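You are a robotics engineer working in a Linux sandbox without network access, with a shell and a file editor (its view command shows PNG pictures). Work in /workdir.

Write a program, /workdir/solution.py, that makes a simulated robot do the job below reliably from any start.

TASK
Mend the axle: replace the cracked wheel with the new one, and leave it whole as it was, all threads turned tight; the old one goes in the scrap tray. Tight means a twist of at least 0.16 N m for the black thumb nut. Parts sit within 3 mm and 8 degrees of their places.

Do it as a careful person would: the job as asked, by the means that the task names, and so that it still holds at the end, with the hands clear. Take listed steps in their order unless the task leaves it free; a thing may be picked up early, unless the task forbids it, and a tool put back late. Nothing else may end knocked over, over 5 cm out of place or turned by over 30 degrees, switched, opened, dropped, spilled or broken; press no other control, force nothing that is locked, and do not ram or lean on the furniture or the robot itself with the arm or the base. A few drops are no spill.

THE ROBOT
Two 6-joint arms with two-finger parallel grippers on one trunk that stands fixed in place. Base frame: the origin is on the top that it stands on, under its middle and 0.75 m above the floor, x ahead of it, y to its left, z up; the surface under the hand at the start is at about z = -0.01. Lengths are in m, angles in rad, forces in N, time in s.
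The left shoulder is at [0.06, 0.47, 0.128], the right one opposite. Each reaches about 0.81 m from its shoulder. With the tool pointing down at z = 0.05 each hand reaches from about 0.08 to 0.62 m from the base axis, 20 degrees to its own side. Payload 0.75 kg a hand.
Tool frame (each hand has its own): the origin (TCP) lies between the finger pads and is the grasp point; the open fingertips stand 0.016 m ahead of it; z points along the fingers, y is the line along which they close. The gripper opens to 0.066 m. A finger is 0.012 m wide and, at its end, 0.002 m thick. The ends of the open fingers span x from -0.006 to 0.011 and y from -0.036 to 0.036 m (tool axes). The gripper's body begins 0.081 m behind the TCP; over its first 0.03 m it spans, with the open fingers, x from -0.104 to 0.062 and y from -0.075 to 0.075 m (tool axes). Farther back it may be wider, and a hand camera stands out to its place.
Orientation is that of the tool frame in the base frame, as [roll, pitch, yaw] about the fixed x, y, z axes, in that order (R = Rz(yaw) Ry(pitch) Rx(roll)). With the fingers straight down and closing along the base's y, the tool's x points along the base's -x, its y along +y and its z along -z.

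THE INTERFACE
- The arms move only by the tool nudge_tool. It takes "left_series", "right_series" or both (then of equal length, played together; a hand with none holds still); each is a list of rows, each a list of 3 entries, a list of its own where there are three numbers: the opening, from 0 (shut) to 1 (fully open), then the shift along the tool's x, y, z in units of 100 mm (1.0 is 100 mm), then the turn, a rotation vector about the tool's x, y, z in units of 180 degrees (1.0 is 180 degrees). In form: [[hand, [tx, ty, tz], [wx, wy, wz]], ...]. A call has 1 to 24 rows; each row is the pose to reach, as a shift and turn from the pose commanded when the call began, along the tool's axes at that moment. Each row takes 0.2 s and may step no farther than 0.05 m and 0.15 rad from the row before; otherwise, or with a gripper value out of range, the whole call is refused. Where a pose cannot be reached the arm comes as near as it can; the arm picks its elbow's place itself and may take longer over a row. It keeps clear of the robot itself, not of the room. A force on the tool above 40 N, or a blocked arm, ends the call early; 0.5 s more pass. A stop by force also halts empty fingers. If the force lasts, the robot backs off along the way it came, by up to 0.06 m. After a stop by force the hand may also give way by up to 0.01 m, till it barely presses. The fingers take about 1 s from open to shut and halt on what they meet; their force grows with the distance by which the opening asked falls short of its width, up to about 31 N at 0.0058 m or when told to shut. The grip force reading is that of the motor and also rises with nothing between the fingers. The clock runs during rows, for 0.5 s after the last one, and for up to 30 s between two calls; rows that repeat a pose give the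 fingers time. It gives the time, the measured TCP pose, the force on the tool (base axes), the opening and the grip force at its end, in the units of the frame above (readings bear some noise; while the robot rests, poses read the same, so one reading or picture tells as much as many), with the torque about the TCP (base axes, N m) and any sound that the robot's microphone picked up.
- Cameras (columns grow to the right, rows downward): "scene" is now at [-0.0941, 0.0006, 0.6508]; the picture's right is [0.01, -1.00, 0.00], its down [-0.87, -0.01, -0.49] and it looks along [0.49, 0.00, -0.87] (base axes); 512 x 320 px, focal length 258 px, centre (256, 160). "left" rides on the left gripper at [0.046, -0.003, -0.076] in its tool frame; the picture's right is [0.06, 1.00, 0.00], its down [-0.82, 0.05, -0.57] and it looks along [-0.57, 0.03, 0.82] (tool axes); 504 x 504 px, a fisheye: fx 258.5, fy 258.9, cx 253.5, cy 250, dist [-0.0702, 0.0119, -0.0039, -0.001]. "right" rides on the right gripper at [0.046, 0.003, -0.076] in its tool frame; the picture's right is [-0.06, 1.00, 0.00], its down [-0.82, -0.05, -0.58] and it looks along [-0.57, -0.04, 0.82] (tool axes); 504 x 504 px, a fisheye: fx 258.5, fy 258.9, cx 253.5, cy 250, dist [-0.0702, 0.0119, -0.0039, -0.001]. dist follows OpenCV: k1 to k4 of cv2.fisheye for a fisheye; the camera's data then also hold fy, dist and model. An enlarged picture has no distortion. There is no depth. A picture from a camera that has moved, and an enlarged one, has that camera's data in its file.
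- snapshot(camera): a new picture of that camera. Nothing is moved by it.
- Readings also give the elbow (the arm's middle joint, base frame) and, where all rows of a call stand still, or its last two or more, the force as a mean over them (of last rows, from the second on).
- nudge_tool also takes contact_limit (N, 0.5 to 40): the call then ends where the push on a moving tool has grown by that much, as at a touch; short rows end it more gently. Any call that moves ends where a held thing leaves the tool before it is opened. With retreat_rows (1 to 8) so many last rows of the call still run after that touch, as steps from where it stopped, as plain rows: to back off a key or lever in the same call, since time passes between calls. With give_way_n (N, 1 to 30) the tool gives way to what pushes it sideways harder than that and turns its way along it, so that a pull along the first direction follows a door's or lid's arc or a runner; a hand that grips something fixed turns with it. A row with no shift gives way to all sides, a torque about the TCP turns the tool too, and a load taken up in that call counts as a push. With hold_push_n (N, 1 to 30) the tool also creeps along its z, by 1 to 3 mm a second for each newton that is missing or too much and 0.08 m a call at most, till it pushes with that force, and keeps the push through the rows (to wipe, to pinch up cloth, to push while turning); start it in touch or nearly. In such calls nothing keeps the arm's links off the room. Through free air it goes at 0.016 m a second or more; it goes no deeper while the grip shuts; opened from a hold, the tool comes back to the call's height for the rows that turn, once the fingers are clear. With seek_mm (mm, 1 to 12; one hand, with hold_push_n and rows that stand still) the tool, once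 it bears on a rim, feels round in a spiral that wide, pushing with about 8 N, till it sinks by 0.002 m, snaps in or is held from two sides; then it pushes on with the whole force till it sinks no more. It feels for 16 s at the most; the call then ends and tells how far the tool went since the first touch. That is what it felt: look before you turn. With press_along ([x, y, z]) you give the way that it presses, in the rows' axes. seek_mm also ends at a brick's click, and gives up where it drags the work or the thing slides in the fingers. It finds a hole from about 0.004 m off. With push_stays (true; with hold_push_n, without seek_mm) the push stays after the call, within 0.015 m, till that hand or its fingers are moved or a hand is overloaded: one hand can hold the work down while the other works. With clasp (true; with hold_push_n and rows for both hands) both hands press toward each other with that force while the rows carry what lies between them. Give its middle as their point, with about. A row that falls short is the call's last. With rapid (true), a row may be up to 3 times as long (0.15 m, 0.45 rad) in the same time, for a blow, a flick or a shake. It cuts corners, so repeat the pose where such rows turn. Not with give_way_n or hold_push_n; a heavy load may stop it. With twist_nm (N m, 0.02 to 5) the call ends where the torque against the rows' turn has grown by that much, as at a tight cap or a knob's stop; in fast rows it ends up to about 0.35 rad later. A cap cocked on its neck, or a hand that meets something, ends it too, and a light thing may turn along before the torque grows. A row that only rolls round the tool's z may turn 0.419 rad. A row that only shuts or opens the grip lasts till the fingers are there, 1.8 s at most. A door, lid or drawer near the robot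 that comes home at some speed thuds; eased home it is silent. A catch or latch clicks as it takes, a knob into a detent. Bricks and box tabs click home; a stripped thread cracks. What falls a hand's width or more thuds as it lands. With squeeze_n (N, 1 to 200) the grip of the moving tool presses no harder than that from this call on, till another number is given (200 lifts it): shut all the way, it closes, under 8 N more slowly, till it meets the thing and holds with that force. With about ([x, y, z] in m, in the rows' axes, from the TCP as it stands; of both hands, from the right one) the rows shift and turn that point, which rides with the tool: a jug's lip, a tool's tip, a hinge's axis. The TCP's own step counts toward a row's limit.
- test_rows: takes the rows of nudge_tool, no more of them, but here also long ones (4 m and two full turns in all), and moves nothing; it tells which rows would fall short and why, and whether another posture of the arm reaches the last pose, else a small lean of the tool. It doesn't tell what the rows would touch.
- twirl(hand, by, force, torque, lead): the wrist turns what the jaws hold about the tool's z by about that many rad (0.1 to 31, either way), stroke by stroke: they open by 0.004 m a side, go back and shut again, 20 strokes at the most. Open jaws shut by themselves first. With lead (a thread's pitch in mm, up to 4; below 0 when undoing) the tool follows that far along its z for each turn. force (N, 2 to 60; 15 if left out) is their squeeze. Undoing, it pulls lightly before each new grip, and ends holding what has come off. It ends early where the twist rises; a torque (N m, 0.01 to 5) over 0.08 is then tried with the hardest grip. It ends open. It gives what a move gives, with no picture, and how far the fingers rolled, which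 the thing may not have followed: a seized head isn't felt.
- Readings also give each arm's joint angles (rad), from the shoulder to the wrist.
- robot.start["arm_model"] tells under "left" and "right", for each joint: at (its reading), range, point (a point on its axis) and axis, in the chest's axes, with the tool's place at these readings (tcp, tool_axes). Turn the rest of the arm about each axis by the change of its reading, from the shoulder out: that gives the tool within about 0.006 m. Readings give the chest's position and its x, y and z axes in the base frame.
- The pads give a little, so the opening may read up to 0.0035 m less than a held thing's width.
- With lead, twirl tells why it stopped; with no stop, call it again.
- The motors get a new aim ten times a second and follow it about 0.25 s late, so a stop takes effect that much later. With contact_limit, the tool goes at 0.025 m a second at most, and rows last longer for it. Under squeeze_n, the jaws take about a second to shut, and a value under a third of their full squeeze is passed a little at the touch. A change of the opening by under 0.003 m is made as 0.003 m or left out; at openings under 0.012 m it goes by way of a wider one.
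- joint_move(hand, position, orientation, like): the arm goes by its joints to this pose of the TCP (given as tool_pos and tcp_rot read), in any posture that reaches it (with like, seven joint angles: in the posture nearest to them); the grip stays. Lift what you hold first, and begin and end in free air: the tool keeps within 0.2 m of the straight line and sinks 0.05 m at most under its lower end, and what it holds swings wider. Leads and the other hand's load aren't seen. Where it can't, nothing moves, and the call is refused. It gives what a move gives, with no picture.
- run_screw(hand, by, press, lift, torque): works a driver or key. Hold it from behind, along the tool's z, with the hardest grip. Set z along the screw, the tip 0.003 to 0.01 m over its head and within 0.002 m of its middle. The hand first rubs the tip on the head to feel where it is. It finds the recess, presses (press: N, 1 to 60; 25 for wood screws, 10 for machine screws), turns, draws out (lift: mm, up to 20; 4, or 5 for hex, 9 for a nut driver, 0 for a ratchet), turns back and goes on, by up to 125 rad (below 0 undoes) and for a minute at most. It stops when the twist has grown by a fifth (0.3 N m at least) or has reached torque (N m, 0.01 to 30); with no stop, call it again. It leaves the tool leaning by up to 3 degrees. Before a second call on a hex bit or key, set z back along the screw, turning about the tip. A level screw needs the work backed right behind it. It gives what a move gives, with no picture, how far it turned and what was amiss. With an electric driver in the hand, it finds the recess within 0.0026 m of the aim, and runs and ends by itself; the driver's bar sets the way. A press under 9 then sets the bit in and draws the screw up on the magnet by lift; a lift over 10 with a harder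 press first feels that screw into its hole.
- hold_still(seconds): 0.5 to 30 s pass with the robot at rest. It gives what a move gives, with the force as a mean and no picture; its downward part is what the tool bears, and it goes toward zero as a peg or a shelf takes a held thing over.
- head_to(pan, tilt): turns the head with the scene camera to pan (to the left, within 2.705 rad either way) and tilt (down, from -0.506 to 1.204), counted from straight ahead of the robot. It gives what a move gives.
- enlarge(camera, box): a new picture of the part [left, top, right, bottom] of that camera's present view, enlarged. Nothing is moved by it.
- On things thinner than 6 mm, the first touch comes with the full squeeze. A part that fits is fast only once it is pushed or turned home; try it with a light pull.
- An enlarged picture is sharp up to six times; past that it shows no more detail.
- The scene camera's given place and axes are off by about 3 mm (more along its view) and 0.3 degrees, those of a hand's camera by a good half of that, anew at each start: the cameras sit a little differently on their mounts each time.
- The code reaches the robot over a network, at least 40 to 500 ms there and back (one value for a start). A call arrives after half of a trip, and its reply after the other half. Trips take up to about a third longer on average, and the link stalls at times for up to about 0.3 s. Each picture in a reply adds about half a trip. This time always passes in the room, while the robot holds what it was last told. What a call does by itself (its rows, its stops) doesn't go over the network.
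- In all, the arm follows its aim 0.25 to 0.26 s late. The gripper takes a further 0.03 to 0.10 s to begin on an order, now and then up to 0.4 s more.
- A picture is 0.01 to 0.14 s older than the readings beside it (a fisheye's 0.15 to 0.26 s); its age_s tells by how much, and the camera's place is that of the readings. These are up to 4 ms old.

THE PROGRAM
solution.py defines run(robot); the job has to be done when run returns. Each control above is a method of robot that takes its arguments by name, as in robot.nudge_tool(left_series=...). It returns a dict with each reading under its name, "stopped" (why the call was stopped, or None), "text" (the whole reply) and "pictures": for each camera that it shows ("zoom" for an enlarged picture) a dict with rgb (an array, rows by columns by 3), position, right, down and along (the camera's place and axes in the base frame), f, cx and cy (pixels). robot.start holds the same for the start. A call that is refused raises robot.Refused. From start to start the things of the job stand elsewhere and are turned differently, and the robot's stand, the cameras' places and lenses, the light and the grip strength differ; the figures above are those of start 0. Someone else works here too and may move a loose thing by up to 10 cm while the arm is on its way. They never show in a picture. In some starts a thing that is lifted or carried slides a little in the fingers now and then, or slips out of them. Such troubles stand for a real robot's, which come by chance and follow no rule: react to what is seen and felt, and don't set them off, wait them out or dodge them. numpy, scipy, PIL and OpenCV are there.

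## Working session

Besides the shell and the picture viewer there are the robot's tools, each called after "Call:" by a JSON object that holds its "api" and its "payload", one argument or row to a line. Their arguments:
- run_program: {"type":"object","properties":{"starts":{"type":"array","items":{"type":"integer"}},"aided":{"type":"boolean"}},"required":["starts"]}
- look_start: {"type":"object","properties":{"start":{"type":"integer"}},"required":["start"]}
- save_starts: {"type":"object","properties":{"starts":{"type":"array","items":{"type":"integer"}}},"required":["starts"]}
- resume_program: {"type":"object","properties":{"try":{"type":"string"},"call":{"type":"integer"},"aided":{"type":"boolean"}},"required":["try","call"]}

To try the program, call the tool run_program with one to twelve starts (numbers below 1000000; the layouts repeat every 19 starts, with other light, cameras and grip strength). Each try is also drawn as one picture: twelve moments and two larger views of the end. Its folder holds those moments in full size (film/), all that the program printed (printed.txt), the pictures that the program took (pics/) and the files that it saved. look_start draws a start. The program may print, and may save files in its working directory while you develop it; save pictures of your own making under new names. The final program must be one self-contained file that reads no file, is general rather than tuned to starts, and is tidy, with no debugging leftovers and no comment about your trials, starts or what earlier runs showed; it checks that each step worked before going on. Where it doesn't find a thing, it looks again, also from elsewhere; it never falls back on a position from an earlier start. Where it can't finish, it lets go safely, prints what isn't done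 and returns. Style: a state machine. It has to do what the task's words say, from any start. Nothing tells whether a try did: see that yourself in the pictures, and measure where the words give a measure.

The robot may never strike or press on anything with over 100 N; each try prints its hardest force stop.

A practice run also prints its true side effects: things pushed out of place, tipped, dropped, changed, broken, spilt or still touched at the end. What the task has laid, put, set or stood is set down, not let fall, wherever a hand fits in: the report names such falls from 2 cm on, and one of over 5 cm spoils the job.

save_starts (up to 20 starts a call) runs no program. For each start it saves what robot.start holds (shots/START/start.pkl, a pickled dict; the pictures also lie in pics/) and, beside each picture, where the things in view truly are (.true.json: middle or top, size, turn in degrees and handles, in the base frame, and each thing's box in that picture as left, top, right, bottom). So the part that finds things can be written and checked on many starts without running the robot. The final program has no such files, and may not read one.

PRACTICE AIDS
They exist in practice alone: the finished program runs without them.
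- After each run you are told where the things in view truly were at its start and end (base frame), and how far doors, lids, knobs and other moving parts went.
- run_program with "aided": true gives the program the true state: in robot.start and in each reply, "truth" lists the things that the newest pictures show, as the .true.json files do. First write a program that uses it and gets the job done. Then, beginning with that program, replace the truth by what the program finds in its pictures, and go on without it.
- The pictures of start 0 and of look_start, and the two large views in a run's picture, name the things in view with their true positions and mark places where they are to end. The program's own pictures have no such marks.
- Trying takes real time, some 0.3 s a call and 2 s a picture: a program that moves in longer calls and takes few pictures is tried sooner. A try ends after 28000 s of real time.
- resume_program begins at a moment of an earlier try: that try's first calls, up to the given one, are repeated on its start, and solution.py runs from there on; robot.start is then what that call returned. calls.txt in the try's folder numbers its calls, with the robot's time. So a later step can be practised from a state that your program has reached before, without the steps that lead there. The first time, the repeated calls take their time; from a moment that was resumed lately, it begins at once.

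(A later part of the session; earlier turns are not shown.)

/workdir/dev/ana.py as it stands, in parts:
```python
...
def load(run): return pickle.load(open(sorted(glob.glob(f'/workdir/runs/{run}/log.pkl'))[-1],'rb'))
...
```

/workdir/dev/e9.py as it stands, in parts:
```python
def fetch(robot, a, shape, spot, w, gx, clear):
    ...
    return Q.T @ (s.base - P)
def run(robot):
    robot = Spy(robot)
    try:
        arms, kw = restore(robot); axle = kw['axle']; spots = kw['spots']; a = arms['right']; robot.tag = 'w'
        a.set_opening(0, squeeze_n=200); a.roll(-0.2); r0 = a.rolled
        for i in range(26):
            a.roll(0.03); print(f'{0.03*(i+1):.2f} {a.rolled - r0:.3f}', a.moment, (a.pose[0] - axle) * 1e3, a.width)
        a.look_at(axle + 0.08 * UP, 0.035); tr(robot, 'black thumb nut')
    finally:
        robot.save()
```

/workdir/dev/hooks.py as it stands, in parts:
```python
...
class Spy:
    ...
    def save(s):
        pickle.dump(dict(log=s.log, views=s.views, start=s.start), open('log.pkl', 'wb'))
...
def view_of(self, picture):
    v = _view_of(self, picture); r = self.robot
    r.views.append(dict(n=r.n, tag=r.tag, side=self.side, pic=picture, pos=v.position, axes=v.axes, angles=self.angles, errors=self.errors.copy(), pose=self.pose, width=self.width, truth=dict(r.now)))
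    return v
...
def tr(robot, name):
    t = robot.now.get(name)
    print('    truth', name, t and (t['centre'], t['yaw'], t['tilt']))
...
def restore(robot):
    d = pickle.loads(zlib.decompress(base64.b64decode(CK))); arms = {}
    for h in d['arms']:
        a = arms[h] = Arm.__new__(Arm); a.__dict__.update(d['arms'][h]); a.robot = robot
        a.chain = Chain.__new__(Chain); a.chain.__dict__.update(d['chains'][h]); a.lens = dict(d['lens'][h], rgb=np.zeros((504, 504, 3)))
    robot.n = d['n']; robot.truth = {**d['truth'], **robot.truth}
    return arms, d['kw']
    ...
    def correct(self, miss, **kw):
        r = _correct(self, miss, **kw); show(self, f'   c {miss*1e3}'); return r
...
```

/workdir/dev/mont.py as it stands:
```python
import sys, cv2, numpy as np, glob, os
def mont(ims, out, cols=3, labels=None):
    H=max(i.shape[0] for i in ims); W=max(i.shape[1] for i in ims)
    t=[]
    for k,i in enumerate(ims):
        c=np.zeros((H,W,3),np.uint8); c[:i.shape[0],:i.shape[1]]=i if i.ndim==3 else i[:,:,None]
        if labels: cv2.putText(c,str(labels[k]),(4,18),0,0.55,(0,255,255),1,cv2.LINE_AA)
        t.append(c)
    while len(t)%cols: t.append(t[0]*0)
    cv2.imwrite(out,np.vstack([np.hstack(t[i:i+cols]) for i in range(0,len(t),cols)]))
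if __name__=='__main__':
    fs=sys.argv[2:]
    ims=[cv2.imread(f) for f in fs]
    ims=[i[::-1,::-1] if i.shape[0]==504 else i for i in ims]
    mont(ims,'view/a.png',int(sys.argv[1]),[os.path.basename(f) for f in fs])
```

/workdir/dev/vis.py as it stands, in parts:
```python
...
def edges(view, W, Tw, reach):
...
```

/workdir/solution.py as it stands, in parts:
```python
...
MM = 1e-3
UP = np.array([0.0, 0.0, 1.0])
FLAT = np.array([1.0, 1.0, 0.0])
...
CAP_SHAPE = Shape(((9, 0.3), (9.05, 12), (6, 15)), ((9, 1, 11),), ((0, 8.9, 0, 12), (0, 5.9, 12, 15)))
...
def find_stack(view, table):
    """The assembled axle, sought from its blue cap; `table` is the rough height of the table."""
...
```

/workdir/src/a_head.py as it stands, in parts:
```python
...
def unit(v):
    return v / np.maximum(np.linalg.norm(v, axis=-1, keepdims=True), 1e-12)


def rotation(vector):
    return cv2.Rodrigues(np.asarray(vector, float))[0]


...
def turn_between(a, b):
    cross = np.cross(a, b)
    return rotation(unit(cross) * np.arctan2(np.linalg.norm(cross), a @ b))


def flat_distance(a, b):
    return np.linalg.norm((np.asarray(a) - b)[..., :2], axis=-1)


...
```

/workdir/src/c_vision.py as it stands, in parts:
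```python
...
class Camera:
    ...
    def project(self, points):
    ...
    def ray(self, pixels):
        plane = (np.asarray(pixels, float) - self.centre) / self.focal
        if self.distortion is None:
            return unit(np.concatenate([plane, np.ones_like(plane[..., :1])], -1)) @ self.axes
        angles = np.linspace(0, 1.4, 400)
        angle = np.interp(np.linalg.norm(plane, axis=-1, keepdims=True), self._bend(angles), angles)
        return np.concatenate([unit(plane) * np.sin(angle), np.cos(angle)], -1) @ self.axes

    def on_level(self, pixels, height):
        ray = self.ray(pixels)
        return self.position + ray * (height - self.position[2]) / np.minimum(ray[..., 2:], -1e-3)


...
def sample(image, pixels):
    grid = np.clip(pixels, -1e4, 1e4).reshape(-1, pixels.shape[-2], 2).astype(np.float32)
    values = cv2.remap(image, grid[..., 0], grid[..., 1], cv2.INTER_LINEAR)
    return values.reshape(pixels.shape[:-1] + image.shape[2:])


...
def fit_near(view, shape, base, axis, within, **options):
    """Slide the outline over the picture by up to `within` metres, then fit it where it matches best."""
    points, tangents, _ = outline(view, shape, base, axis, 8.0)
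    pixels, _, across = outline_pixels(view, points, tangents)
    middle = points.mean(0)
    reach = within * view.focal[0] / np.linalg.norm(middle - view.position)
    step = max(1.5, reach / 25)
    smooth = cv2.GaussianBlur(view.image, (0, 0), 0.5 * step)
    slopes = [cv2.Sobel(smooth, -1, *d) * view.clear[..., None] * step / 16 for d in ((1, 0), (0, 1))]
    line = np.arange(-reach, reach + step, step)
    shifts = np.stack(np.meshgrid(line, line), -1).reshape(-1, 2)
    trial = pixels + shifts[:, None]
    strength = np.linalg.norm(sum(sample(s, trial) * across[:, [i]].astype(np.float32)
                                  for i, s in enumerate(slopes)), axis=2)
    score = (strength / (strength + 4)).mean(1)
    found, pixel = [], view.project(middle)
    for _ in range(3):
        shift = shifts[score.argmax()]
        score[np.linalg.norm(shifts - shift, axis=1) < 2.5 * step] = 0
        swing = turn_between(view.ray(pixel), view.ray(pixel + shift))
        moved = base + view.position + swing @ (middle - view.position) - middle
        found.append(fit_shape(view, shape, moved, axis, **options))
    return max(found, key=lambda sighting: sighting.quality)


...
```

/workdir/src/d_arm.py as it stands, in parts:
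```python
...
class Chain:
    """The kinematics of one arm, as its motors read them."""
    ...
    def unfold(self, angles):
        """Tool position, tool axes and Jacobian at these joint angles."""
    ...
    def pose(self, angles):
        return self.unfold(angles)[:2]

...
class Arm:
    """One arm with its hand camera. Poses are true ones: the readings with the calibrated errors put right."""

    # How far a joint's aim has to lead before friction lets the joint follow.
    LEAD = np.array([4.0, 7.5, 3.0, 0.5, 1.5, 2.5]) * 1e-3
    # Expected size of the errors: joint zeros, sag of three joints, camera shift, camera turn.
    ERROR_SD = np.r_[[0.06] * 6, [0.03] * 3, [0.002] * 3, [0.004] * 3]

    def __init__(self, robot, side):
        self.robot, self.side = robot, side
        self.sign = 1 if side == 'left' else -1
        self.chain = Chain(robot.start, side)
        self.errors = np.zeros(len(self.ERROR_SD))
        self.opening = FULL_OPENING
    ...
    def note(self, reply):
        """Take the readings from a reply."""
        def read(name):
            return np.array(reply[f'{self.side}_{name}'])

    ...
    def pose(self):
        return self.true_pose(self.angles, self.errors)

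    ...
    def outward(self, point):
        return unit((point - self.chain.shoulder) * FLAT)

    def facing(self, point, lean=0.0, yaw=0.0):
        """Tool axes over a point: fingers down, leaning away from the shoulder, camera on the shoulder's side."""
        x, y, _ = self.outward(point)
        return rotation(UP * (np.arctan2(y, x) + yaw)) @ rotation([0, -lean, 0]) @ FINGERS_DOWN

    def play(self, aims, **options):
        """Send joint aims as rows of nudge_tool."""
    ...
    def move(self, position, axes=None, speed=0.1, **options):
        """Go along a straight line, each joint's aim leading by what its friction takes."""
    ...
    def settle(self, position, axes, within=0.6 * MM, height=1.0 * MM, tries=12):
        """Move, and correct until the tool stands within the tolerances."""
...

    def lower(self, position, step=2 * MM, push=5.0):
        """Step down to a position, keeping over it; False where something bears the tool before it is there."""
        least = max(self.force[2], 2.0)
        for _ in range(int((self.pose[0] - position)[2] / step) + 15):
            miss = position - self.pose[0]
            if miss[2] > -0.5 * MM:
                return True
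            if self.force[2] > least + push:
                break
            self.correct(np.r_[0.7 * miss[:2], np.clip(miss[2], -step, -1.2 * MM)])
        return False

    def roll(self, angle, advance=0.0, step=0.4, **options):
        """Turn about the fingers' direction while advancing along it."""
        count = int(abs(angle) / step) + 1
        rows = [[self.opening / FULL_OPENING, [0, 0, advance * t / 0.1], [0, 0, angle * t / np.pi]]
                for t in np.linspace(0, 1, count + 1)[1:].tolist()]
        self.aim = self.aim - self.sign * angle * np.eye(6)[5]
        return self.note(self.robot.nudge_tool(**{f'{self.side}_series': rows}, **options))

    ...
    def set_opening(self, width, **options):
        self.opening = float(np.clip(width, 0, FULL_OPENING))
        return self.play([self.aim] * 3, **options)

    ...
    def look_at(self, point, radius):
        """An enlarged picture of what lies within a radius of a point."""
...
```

```bash
cd /workdir && python - <<'E'
p='src/d_arm.py'; s=open(p).read()
a=s.index('    def lower(self'); b=s.index('    def roll(')
s=s[:a]+'''    def press(self, force):
        """Bear down by so many newtons more (or less), without pushing sideways."""
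        jacobian = self.chain.unfold(self.angles + self.errors[:6])[2]
        change = -force * jacobian[2] / self.STIFFNESS
        return self.play(np.linspace(self.aim, self.aim + change, int(abs(force) / 5) + 2)[1:])

    def lower(self, position, step=2 * MM, push=3.0):
        """Step down to a position, keeping over it; False where something bears the tool before it is there."""
        free, moving = [2.0, 2.0], True
        for _ in range(int((self.pose[0] - position)[2] / step) + 20):
            miss = position - self.pose[0]
            if miss[2] > -0.5 * MM:
                return True
            if moving or self.force[2] < np.median(free) - 2:
                self.correct(np.r_[0.7 * miss[:2], np.clip(miss[2], -step, -1.2 * MM)])
            elif self.force[2] < np.median(free) + push:
                self.press(1.5)
            else:
                break
            moving = (position - self.pose[0])[2] - miss[2] > 0.4 * MM
            if moving:
                free.append(self.force[2])
        return False

'''+s[b:]
s=s.replace('''    # Expected size of''','''    STIFFNESS = np.array([43, 265, 227, 78, 37, 10.0])    # N m per rad that a joint is held off its aim
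    # Expected size of''')
open(p,'w').write(s)
p='/workdir/dev/e9.py'; s=open(p).read()
s=s[:s.index('def run')]+'''def run(robot):
    robot = Spy(robot)
    try:
        arms, kw = restore(robot); axle = kw['axle']; spots = kw['spots']; a = arms['right']; robot.tag = 'w'; a.note(robot.start); robot.n = 563
        a.set_opening(0.05); a.roll(-a.rolled); R = a.facing(axle); a.move(axle + 0.135 * UP, R)
        held = fetch(robot, a, CAP_SHAPE, spots['cap'], 0.035, 0.003, 0.0015)
        a.move((a.pose[0] + axle) / 2 * FLAT + 0.2 * UP); a.move(axle + 0.125 * UP - R @ held, R)
        def where(): P, Q = a.pose; return (P + Q @ held - axle) * 1e3
        for off in [(0, 0), (1.5, 0), (0, -1.5), (-1.5, 0), (0, 1.5), (-2.5, 0), (0, 2.5), (0, 0)]:
            o = np.r_[off, 0] * MM
            a.settle(axle + o + 0.096 * UP - R @ held, R); w = where()
            ok = a.lower(axle + o + 0.078 * UP - R @ held); print('OFF', off, ok, w, where(), a.force); a.press(-4)
        a.look_at(axle + 0.09 * UP, 0.035); tr(robot, 'blue axle cap')
        for i in range(10):
            a.press(3.5); print('press', where(), a.force, a.moment, np.degrees(a.pose[1][:2, 2]))
        a.look_at(axle + 0.09 * UP, 0.035); tr(robot, 'blue axle cap')
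        a.press(-35); print('press', where(), a.force); a.set_opening(0.066); a.move(axle + 0.135 * UP - 0.04 * a.outward(axle), R)
        s = find_stack(a.look_at(axle + 0.05 * UP, 0.07), axle[2] - 0.06); print((s.base - axle) * 1e3, s.quality); tr(robot, 'blue axle cap')
    finally:
        robot.save()
'''
open(p,'w').write(s)
E
cat src/[a-d]*.py dev/hooks.py runs/018*/ck_seat.py dev/e9.py > solution.py; tail -1 runs/019*/calls.txt
```

```text
563 720.0 s enlarge
```

Call:
{"api": "resume_program", "payload": {
  "try": "019_start13",
  "call": 563,
  "aided": true
}}

```text
start 13: the program ran to its end; ended at 874 s after 172 calls; force stops 0; side effects: none; picture: runs/020_start13/film.png
truly, at the start (base frame, m): new wheel middle [0.255, 0.277, 0.014], turned -38.0 degrees; red dust shield middle [0.28, -0.003, 0.1], turned -92.0 degrees; black thumb nut middle [0.28, -0.003, 0.122], turned -92.0 degrees; blue axle cap middle [0.28, -0.003, 0.142], turned -92.0 degrees; cracked wheel middle [0.28, -0.003, 0.074], turned -92.0 degrees; scrap tray top [0.297, -0.301, -0.003], turned -70.0 degrees; scrap tray middle [0.297, -0.301, 0.009], turned -70.0 degrees; wheel leaflet middle [0.618, 0.074, 0.126], turned -78.0 degrees
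truly, at the end (base frame, m): new wheel middle [0.255, 0.277, 0.014], turned -38.0 degrees; red dust shield middle [0.281, -0.002, 0.1], turned -97.0 degrees; black thumb nut middle [0.28, -0.003, 0.122], turned 17.0 degrees; blue axle cap middle [0.28, -0.003, 0.142], turned -92.0 degrees; cracked wheel middle [0.28, -0.003, 0.074], turned -92.0 degrees; scrap tray top [0.297, -0.301, -0.003], turned -69.0 degrees; scrap tray middle [0.297, -0.301, 0.009], turned -69.0 degrees; wheel leaflet middle [0.618, 0.074, 0.126], turned -78.0 degrees
lies [ 0.1  -0.78 -0.63] 0.8
True
[575] at t=735.9 p=[ 133.15 -138.9    16.37] miss=[ 0.41 -0.05  0.23] F=[-1.2  1.4  1.3] M=[-0.05  0.04 -0.05] w=35.1 gf=0.1
held [ 3.38  0.   16.62] [ 2.97 -0.05 17.02] [ 0.08 -0.01] 0.87
OFF (0, 0) False [ 0.95  2.8  99.3 ] [-0.23 -0.28 84.4 ] [3.3 7.8 7.8]
OFF (1.5, 0) False [ 0.92 -0.26 97.38] [ 0.52  0.2  84.41] [1.1 6.2 9.4]
OFF (0, -1.5) False [-0.11 -0.78 96.05] [-0.17 -0.65 84.57] [ 5.  11.3  5.4]
OFF (-1.5, 0) False [-1.22  0.03 96.43] [-0.4  -0.02 84.45] [4.1 4.4 5.2]
OFF (0, 1.5) False [-0.37  1.82 95.37] [ 0.08  0.44 84.48] [ 2.   2.3 10.4]
OFF (-2.5, 0) False [-1.98 -0.1  95.62] [-1.01 -0.47 91.81] [5.7 9.5 5.9]
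OFF (0, 2.5) False [-0.53  2.38 96.26] [ 0.26  0.97 91.75] [ 0.8 -0.5  8.5]
OFF (0, 0) False [ 0.28 -0.03 96.28] [ 0.32  0.05 84.43] [3.  6.4 8.7]
    truth blue axle cap ([0.28, -0.003, 0.143], -93.0, 2)
press [-0.09 -0.5  84.44] [-1.  -2.2  2.2] [ 0.04  0.01 -0.02] [-0.15 -0.91]
press [ 0.01 -0.29 84.25] [ 0.3 -0.4  7.3] [ 0.1  -0.01  0.03] [-0.15 -0.91]
press [ 0.01 -0.39 84.14] [-0.2 -1.1  9.6] [ 0.06 -0.06 -0.02] [-0.15 -0.91]
  <724 nudge_tool>  heard: snap
press [ 0.03  0.06 83.22] [ 0.8  2.4 13.5] [0.11 0.06 0.  ] [-0.09 -0.76]
press [ 0.03 -0.04 83.22] [ 1.5  6.  18.7] [-0.09  0.04 -0.03] [-0.09 -0.76]
press [-0.07 -0.14 83.12] [ 1.7  6.4 21.8] [-0.12  0.05 -0.03] [-0.09 -0.76]
press [-0.1  -0.12 83.02] [ 0.6  1.  21.2] [ 0.04 -0.04 -0.05] [-0.19 -0.71]
press [-0.1  -0.12 83.02] [ 2.2  6.  28.1] [-0.13  0.11  0.  ] [-0.19 -0.71]
press [-0.1  -0.12 82.82] [ 2.   5.8 29. ] [-0.13  0.07  0.02] [-0.19 -0.71]
press [ 0.04 -0.22 82.22] [ 2.1  5.7 29.2] [-0.11  0.09  0.  ] [-0.09 -0.75]
    truth blue axle cap ([0.28, -0.003, 0.142], -92.0, 0)
press [-0.11 -0.45 82.5 ] [1.6 4.  3.7]
[ 0.2  -0.34 -0.  ] 0.7298957884781004
    truth blue axle cap ([0.28, -0.003, 0.142], -92.0, 0)
```

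```bash
cd /workdir && cat > /tmp/a.py <<'E'
exec(open('dev/ana.py').read())
L=load('020*')
for n,name,kw,r in L['log']:
    if (579<=n<=625) and 'clock' in r: print(n,len(kw['right_series']),np.array(r['right_tool_pos'])*1e3,np.array(r['right_joint angles'])[Chain.JOINTS]*1e3,r['right_ft_force'],np.array(kw['right_series'][-1][1])*100)
E
python /tmp/a.py
```

```text
579 6 [ 135.3 -133.6  163.6] [1351.  -31. 1826.    0. 1337.  -40.] [-0.8, -0.3, -2.6] [  -4.27   -0.39 -119.7 ]
580 6 [207.7 -66.  194.3] [1220.  237. 1372.    2. 1524. -164.] [-3.8, -6.9, -3.6] [-80.82 -59.08 -22.93]
581 5 [281.    5.3 193.7] [1136.  649.  712.   -2. 1772.  -51.] [-5.1, -11.4, -4.5] [-81.82 -57.91   1.97]
582 2 [282.    7.1 160.8] [1136.  632.  853.    0. 1646.  -42.] [4.3, 10.1, 5.4] [ 2.44  3.64 30.19]
583 1 [278.4   3.2 159.8] [1140.  607.  901.   -5. 1627.  -35.] [5.3, 11.2, 3.2] [ 4.14  3.21 -2.74]
584 1 [277.4   2.9 159.7] [1143.  607.  901.   -5. 1628.  -35.] [0.5, 1.7, -2.3] [-0.66  1.09 -2.95]
585 1 [275.9   2.5 165.6] [1143.  606.  881.   -2. 1649.  -35.] [-1.6, -5.2, -4.3] [-1.17  0.45 -3.02]
586 1 [276.5   5.8 165.8] [1143.  607.  881.    0. 1634.  -35.] [1.0, 1.5, 0.2] [-1.93 -0.52  1.68]
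587 1 [278.    6.4 163.8] [1143.  607.  887.   -5. 1625.  -35.] [4.8, 7.6, 2.7] [ 0.71 -1.08  1.81]
588 1 [277.5   4.2 161.4] [1143.  607.  895.   -9. 1628.  -35.] [1.4, 5.3, 0.7] [ 1.57 -0.15  0.21]
589 1 [277.3   3.6 161.5] [1143.  607.  895.   -9. 1630.  -35.] [1.7, 5.3, 0.2] [-0.22  0.13 -1.68]
590 1 [277.    3.5 161.8] [1143.  607.  895.   -7. 1632.  -35.] [1.9, 4.7, -1.0] [-0.71  0.17 -1.6 ]
591 1 [276.8   3.6 162.4] [1143.  607.  892.   -7. 1635.  -35.] [-0.4, -2.6, -3.1] [-0.88 -0.02 -1.36]
592 1 [277.3   4.  166.7] [1143.  606.  880.   -7. 1644.  -35.] [-3.0, -2.9, -2.6] [-0.86 -0.19 -0.88]
593 1 [278.3   7.1 166.9] [1143.  606.  878.   -5. 1628.  -37.] [1.9, 7.7, 1.4] [-0.37  0.08  2.55]
594 1 [278.2   5.8 163.3] [1143.  607.  890.   -9. 1625.  -37.] [5.3, 9.7, 2.2] [ 1.95 -0.11  1.99]
595 1 [277.8   4.1 159. ] [1143.  606.  904.   -9. 1620.  -37.] [4.7, 10.7, 2.3] [1.11 0.17 2.  ]
596 1 [277.9   4.5 158.5] [1143.  606.  908.   -9. 1614.  -37.] [5.4, 10.3, 2.4] [-0.06  0.37  2.  ]
597 1 [277.9   4.7 157.8] [1143.  606.  909.   -9. 1611.  -37.] [4.8, 8.9, 2.1] [0.24 0.32 2.  ]
598 1 [276.8   4.2 156.2] [1143.  606.  915.   -5. 1611.  -37.] [1.2, -1.4, -2.8] [0.37 0.27 2.  ]
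599 1 [276.8   4.3 155.6] [1143.  606.  916.   -5. 1609.  -37.] [4.0, 8.1, 2.2] [-0.23 -0.31  2.  ]
600 1 [277.5   4.9 152.6] [1145.  606.  927.   -9. 1597.  -37.] [4.6, 7.5, 2.3] [-0.16 -0.34  2.  ]
601 1 [277.5   4.9 152.1] [1145.  604.  932.  -10. 1590.  -37.] [3.6, 9.0, 4.5] [ 0.44 -0.03  2.  ]
602 1 [277.3   4.5 152.1] [1145.  595.  946.  -10. 1580.  -37.] [1.7, 2.6, 3.1] [ 0.45 -0.03  2.  ]
603 1 [277.    3.9 152.1] [1145.  595.  946.   -9. 1581.  -37.] [1.2, 2.0, 3.5] [0.37 0.04 2.12]
604 1 [277.   4. 152.] [1145.  593.  949.   -9. 1578.  -37.] [3.3, 7.8, 7.8] [0.36 0.04 2.12]
605 1 [276.8   3.7 152.1] [1145.  593.  949.   -7. 1580.  -37.] [0.6, 0.4, 0.0] [-0.94 -0.1  -5.66]
606 1 [275.3   3.5 163.4] [1145.  602.  897.    0. 1634.  -45.] [-4.7, -9.9, -3.0] [-1.81 -3.57 -8.09]
607 1 [277.9   4.8 164.1] [1143.  613.  876.   -9. 1642.  -49.] [-4.5, -9.3, -3.3] [-1.82 -2.4  -0.11]
608 1 [280.1   6.9 162.2] [1143.  614.  881.  -14. 1625.  -49.] [2.2, 6.2, 1.9] [-0.07 -0.85  0.5 ]
609 1 [278.8   3.8 162.2] [1143.  613.  881.  -14. 1641.  -49.] [0.1, -1.2, -0.2] [ 2.11  0.14 -1.05]
610 1 [278.4   3.1 162.4] [1143.  613.  881.  -14. 1644.  -49.] [-4.0, -9.2, -2.5] [-0.55  0.1  -1.02]
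611 1 [279.2   4.4 165.8] [1143.  618.  862.  -14. 1655.  -49.] [-4.5, -10.6, -2.5] [-1.18  0.01 -0.86]
612 1 [280.    6.5 164.9] [1143.  618.  864.  -14. 1642.  -49.] [1.1, 4.4, 2.9] [0.04 0.25 1.87]
613 1 [279.4   4.8 162.1] [1143.  618.  873.  -16. 1644.  -49.] [1.0, 2.5, 0.5] [1.83 0.22 1.13]
614 1 [279.    3.9 162.3] [1143.  618.  873.  -16. 1649.  -49.] [-0.4, -0.1, -0.6] [ 0.38  0.24 -1.08]
615 1 [278.6   3.3 162. ] [1143.  618.  873.  -16. 1653.  -49.] [-1.6, -3.3, -2.1] [-0.4   0.22 -0.91]
616 1 [278.4   3.9 162.1] [1143.  618.  873.  -10. 1649.  -49.] [-0.2, 0.6, -0.7] [-0.96  0.1  -1.15]
617 1 [278.3   4.4 164.8] [1143.  618.  864.  -10. 1655.  -49.] [-4.0, -6.9, -2.5] [-0.58 -0.23 -1.07]
618 1 [279.9   5.8 163.1] [1143.  618.  869.  -16. 1641.  -49.] [2.4, 5.7, 2.2] [-0.18 -0.36  2.  ]
619 1 [279.9   5.7 161.8] [1143.  618.  873.  -14. 1639.  -49.] [2.6, 5.7, 2.0] [1.17 0.32 2.  ]
620 1 [278.8   5.  159.7] [1143.  614.  887.  -12. 1632.  -47.] [4.0, 9.4, 7.2] [1.12 0.34 2.  ]
621 1 [278.4   4.7 159.2] [1143.  609.  899.  -10. 1623.  -47.] [2.8, 9.1, 7.0] [ 0.39 -0.19  2.  ]
622 1 [277.9   4.4 156.8] [1143.  609.  906.  -10. 1616.  -47.] [2.7, 5.8, 2.5] [ 0.09 -0.37  2.  ]
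623 1 [277.9   3.9 155.8] [1145.  609.  909.  -12. 1616.  -47.] [-1.1, 0.8, 0.1] [-0.21 -0.62  2.  ]
624 1 [277.9   3.8 155.8] [1145.  609.  909.  -12. 1616.  -47.] [-2.1, -0.6, 0.3] [-0.52 -0.48  2.  ]
625 1 [277.8   4.3 154.8] [1145.  609.  913.  -12. 1611.  -47.] [-1.0, 3.8, 3.6] [0.29 0.05 2.11]
```

```bash
cd /workdir && python - <<'E'
p='src/c_vision.py'; s=open(p).read()
s=s.replace('''        swing = turn_between(view.ray(pixel), view.ray(pixel + shift))
        moved = base + view.position + swing @ (middle - view.position) - middle
''','''        moved = base + view.on_level(pixel + shift, middle[2]) - middle
''')
s=s.rstrip()+'''


CELL = 2 * MM
CORNER = np.array([-0.08, -0.64])
GRID = CORNER + np.indices((380, 640)).transpose(1, 2, 0) * CELL


class TopView:
    """A picture redrawn on the grid, as a level at some height looks from above."""

    def __init__(self, view, height):
        self.points = np.dstack([GRID, np.full(GRID.shape[:2], height)])
        pixels = view.project(self.points)
        self.image = sample(view.image, pixels)
        self.seen = (sample(view.clear, pixels) > 0.99) & (unit(view.position - self.points)[..., 2] > 0.55)
        shade = np.log(self.image + 25)
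        dx, dy = cv2.Sobel(shade, -1, 0, 1) / 8, cv2.Sobel(shade, -1, 1, 0) / 8
        self.edges = np.sqrt((dx * dx + dy * dy).sum(2))
        weight = cv2.erode(self.seen.astype(np.float32), np.ones((3, 3))) / (self.edges ** 2 + 0.04 ** 2)
        self.grain = [(dx * dx - dy * dy).sum(2) * weight, 2 * (dx * dy).sum(2) * weight]

    def match(self, points, directions):
        """For each cell, how well an outline round it (points, and the angles of their normals) lies on edges."""
        cells = np.round(points / CELL).astype(int)
        half, score = np.abs(cells).max(), 0
        for grain, wave in zip(self.grain, (np.cos, np.sin)):
            kernel = np.zeros((2 * half + 1,) * 2, np.float32)
            np.add.at(kernel, tuple((cells + half).T), wave(2 * directions) / len(cells))
            score = score + cv2.filter2D(grain, -1, kernel, borderType=cv2.BORDER_CONSTANT)
        return score

    def circles(self, radii, least=0.25, most=12):
        """The likeliest middles of concentric circles, best first."""
        angles = np.linspace(0, 2 * np.pi, 180, endpoint=False)
        ring = np.c_[np.cos(angles), np.sin(angles)]
        score = self.match(np.vstack([ring * radius for radius in radii]), np.tile(angles, len(radii)))
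        for _ in range(most):
            best = np.unravel_index(score.argmax(), score.shape)
            if score[best] < least:
                break
            self.last = score[best]
            yield self.points[best]
            score[flat_distance(GRID, GRID[best]) < max(radii)] = 0

    def square(self, half):
        """Middle, turn and score of the likeliest square."""
        side = np.c_[np.full(60, half), np.linspace(-0.85 * half, 0.85 * half, 60), np.zeros(60)]
        found = []
        for turn in np.linspace(0, np.pi / 2, 45, endpoint=False):
            angles = turn + np.arange(4) * np.pi / 2
            score = self.match(np.vstack([side @ rotation(UP * a).T for a in angles])[:, :2], np.repeat(angles, 60))
            best = np.unravel_index(score.argmax(), score.shape)
            found.append((self.points[best], turn, score[best]))
        return max(found, key=lambda entry: entry[2])

    def bare(self):
        """The cells that show nothing but the table's wood."""
        shade = np.log(cv2.GaussianBlur(self.image, (0, 0), 1.0) + 25)
        light = shade.mean(2)
        hue = shade - light[..., None]
        plain = self.seen & (self.edges < 0.05)
        warm = plain & (hue[..., 0] - hue[..., 2] > 0.12)
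        if not warm.any():
            return warm
        wood = np.median(hue[warm], 0)
        return (plain & (np.linalg.norm(hue - wood, axis=2) < 0.5 * np.linalg.norm(wood))
                & (np.abs(light - np.median(light[warm])) < 0.45))


'''
open(p,'w').write(s)
E
cat >> dev/ana.py <<'E'
import json
def shot(n):
    st=pickle.load(open(f'/workdir/shots/{n}/start.pkl','rb')); T={}
    for c in('scene','left','right'):
        d=json.load(open(f'/workdir/shots/{n}/pics/000_{c}.true.json')); d=d if isinstance(d,list) else d.get('things',d)
        T.update({t['name']:t for t in d if 'centre' in t})
    class Rb: start=st
    return Rb,T
def topimg(im): return np.ascontiguousarray(np.clip(im,0,255)[::-1,::-1,::-1]).astype(np.uint8)
def gpx(p): c=(np.asarray(p)[:2]-CORNER)/CELL; return int(GRID.shape[1]-1-c[1]),int(GRID.shape[0]-1-c[0])
E
cat > /tmp/a.py <<'E'
exec(open('dev/ana.py').read())
import time
ims=[]
for n in list(range(19))+[29,36,48,67]:
    Rb,T=shot(n); out=[n]
    for s in('left','right'):
        a=Arm(Rb,s); v=a.view_of(a.lens); t=time.time(); st=find_stack(v,-0.005); out+=[s[0],round(float(st.quality),2),round(time.time()-t,1)]
        if st.quality>0.5:
            Q=turn_between(st.axis,UP); b=np.array(T['cracked wheel']['centre'])-0.021*UP; v.position=b+Q@(v.position-st.base); v.axes=v.axes@Q.T; tz=b[2]-0.06
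        else: tz=-0.005
        tv=TopView(v,tz); im=tv.image*(tv.seen[...,None]*.7+.3); im[tv.seen&~tv.bare()]+=(0,0,110); im=topimg(im)
        if s=='left':
            tv=TopView(v,tz+0.027)
            for c in tv.circles([0.0558,0.0645],0.1,2): out+=[round(float(tv.last),2),int(flat_distance(c,np.array(T['new wheel']['centre']))*1e3)]
        else:
            t=time.time(); c,yaw,sc=TopView(v,tz+0.032).square(0.098); out+=[round(float(sc),2),int(flat_distance(c,np.array(T['scrap tray']['centre']))*1e3),round(time.time()-t,1)]
        if (s=='left')==(n%3==0): ims.append(cv2.resize(im,None,fx=.75,fy=.75))
    print(*out)
mont(ims,'view/a.png',cols=4)
E
python /tmp/a.py
```

```text
0 l 0.74 0.0 0.94 17 0.41 209 r 0.77 0.0 0.88 3 1.0
1 l 0.81 0.0 0.55 24 0.33 536 r 0.77 0.0 0.83 1 1.0
2 l 0.77 0.0 0.97 2 0.49 178 r 0.77 0.0 0.57 4 1.0
3 l 0.81 0.0 0.98 10 0.4 249 r 0.81 0.0 0.64 17 1.0
4 l 0.78 0.0 0.97 6 0.52 168 r 0.7 0.0 0.63 1 1.0
5 l 0.0 0.0 0.5 53 0.24 455 r 0.81 0.0 0.67 20 1.0
6 l 0.78 0.0 0.97 3 0.41 255 r 0.0 0.0 0.76 19 1.0
7 l 0.76 0.0 0.97 6 0.5 302 r 0.76 0.0 0.84 7 1.0
8 l 0.78 0.0 0.93 1 0.43 154 r 0.76 0.0 0.77 6 1.0
9 l 0.71 0.0 0.97 10 0.48 288 r 0.83 0.0 0.8 31 1.0
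10 l 0.77 0.0 0.97 10 0.44 190 r 0.78 0.1 0.85 29 1.0
11 l 0.83 0.0 0.97 9 0.35 316 r 0.78 0.0 0.77 14 1.0
12 l 0.83 0.0 0.98 3 0.41 209 r 0.73 0.0 0.85 9 1.0
13 l 0.75 0.0 0.97 13 0.37 322 r 0.79 0.0 0.7 11 1.0
14 l 0.83 0.0 0.98 2 0.41 228 r 0.79 0.0 0.8 9 1.1
15 l 0.77 0.1 0.98 24 0.42 326 r 0.76 0.0 0.86 6 1.0
16 l 0.76 0.0 0.91 6 0.36 292 r 0.78 0.0 0.74 15 1.0
17 l 0.77 0.0 0.62 12 0.36 303 r 0.79 0.0 0.58 11 1.0
18 l 0.84 0.0 0.97 2 0.48 195 r 0.79 0.0 0.83 5 1.0
29 l 0.78 0.0 0.98 10 0.47 180 r 0.77 0.0 0.81 30 1.0
36 l 0.77 0.0 0.63 12 0.36 309 r 0.81 0.0 0.61 9 1.0
48 l 0.76 0.0 0.97 11 0.46 185 r 0.78 0.0 0.79 19 1.1
67 l 0.79 0.0 0.98 10 0.49 188 r 0.75 0.0 0.75 28 1.0
```

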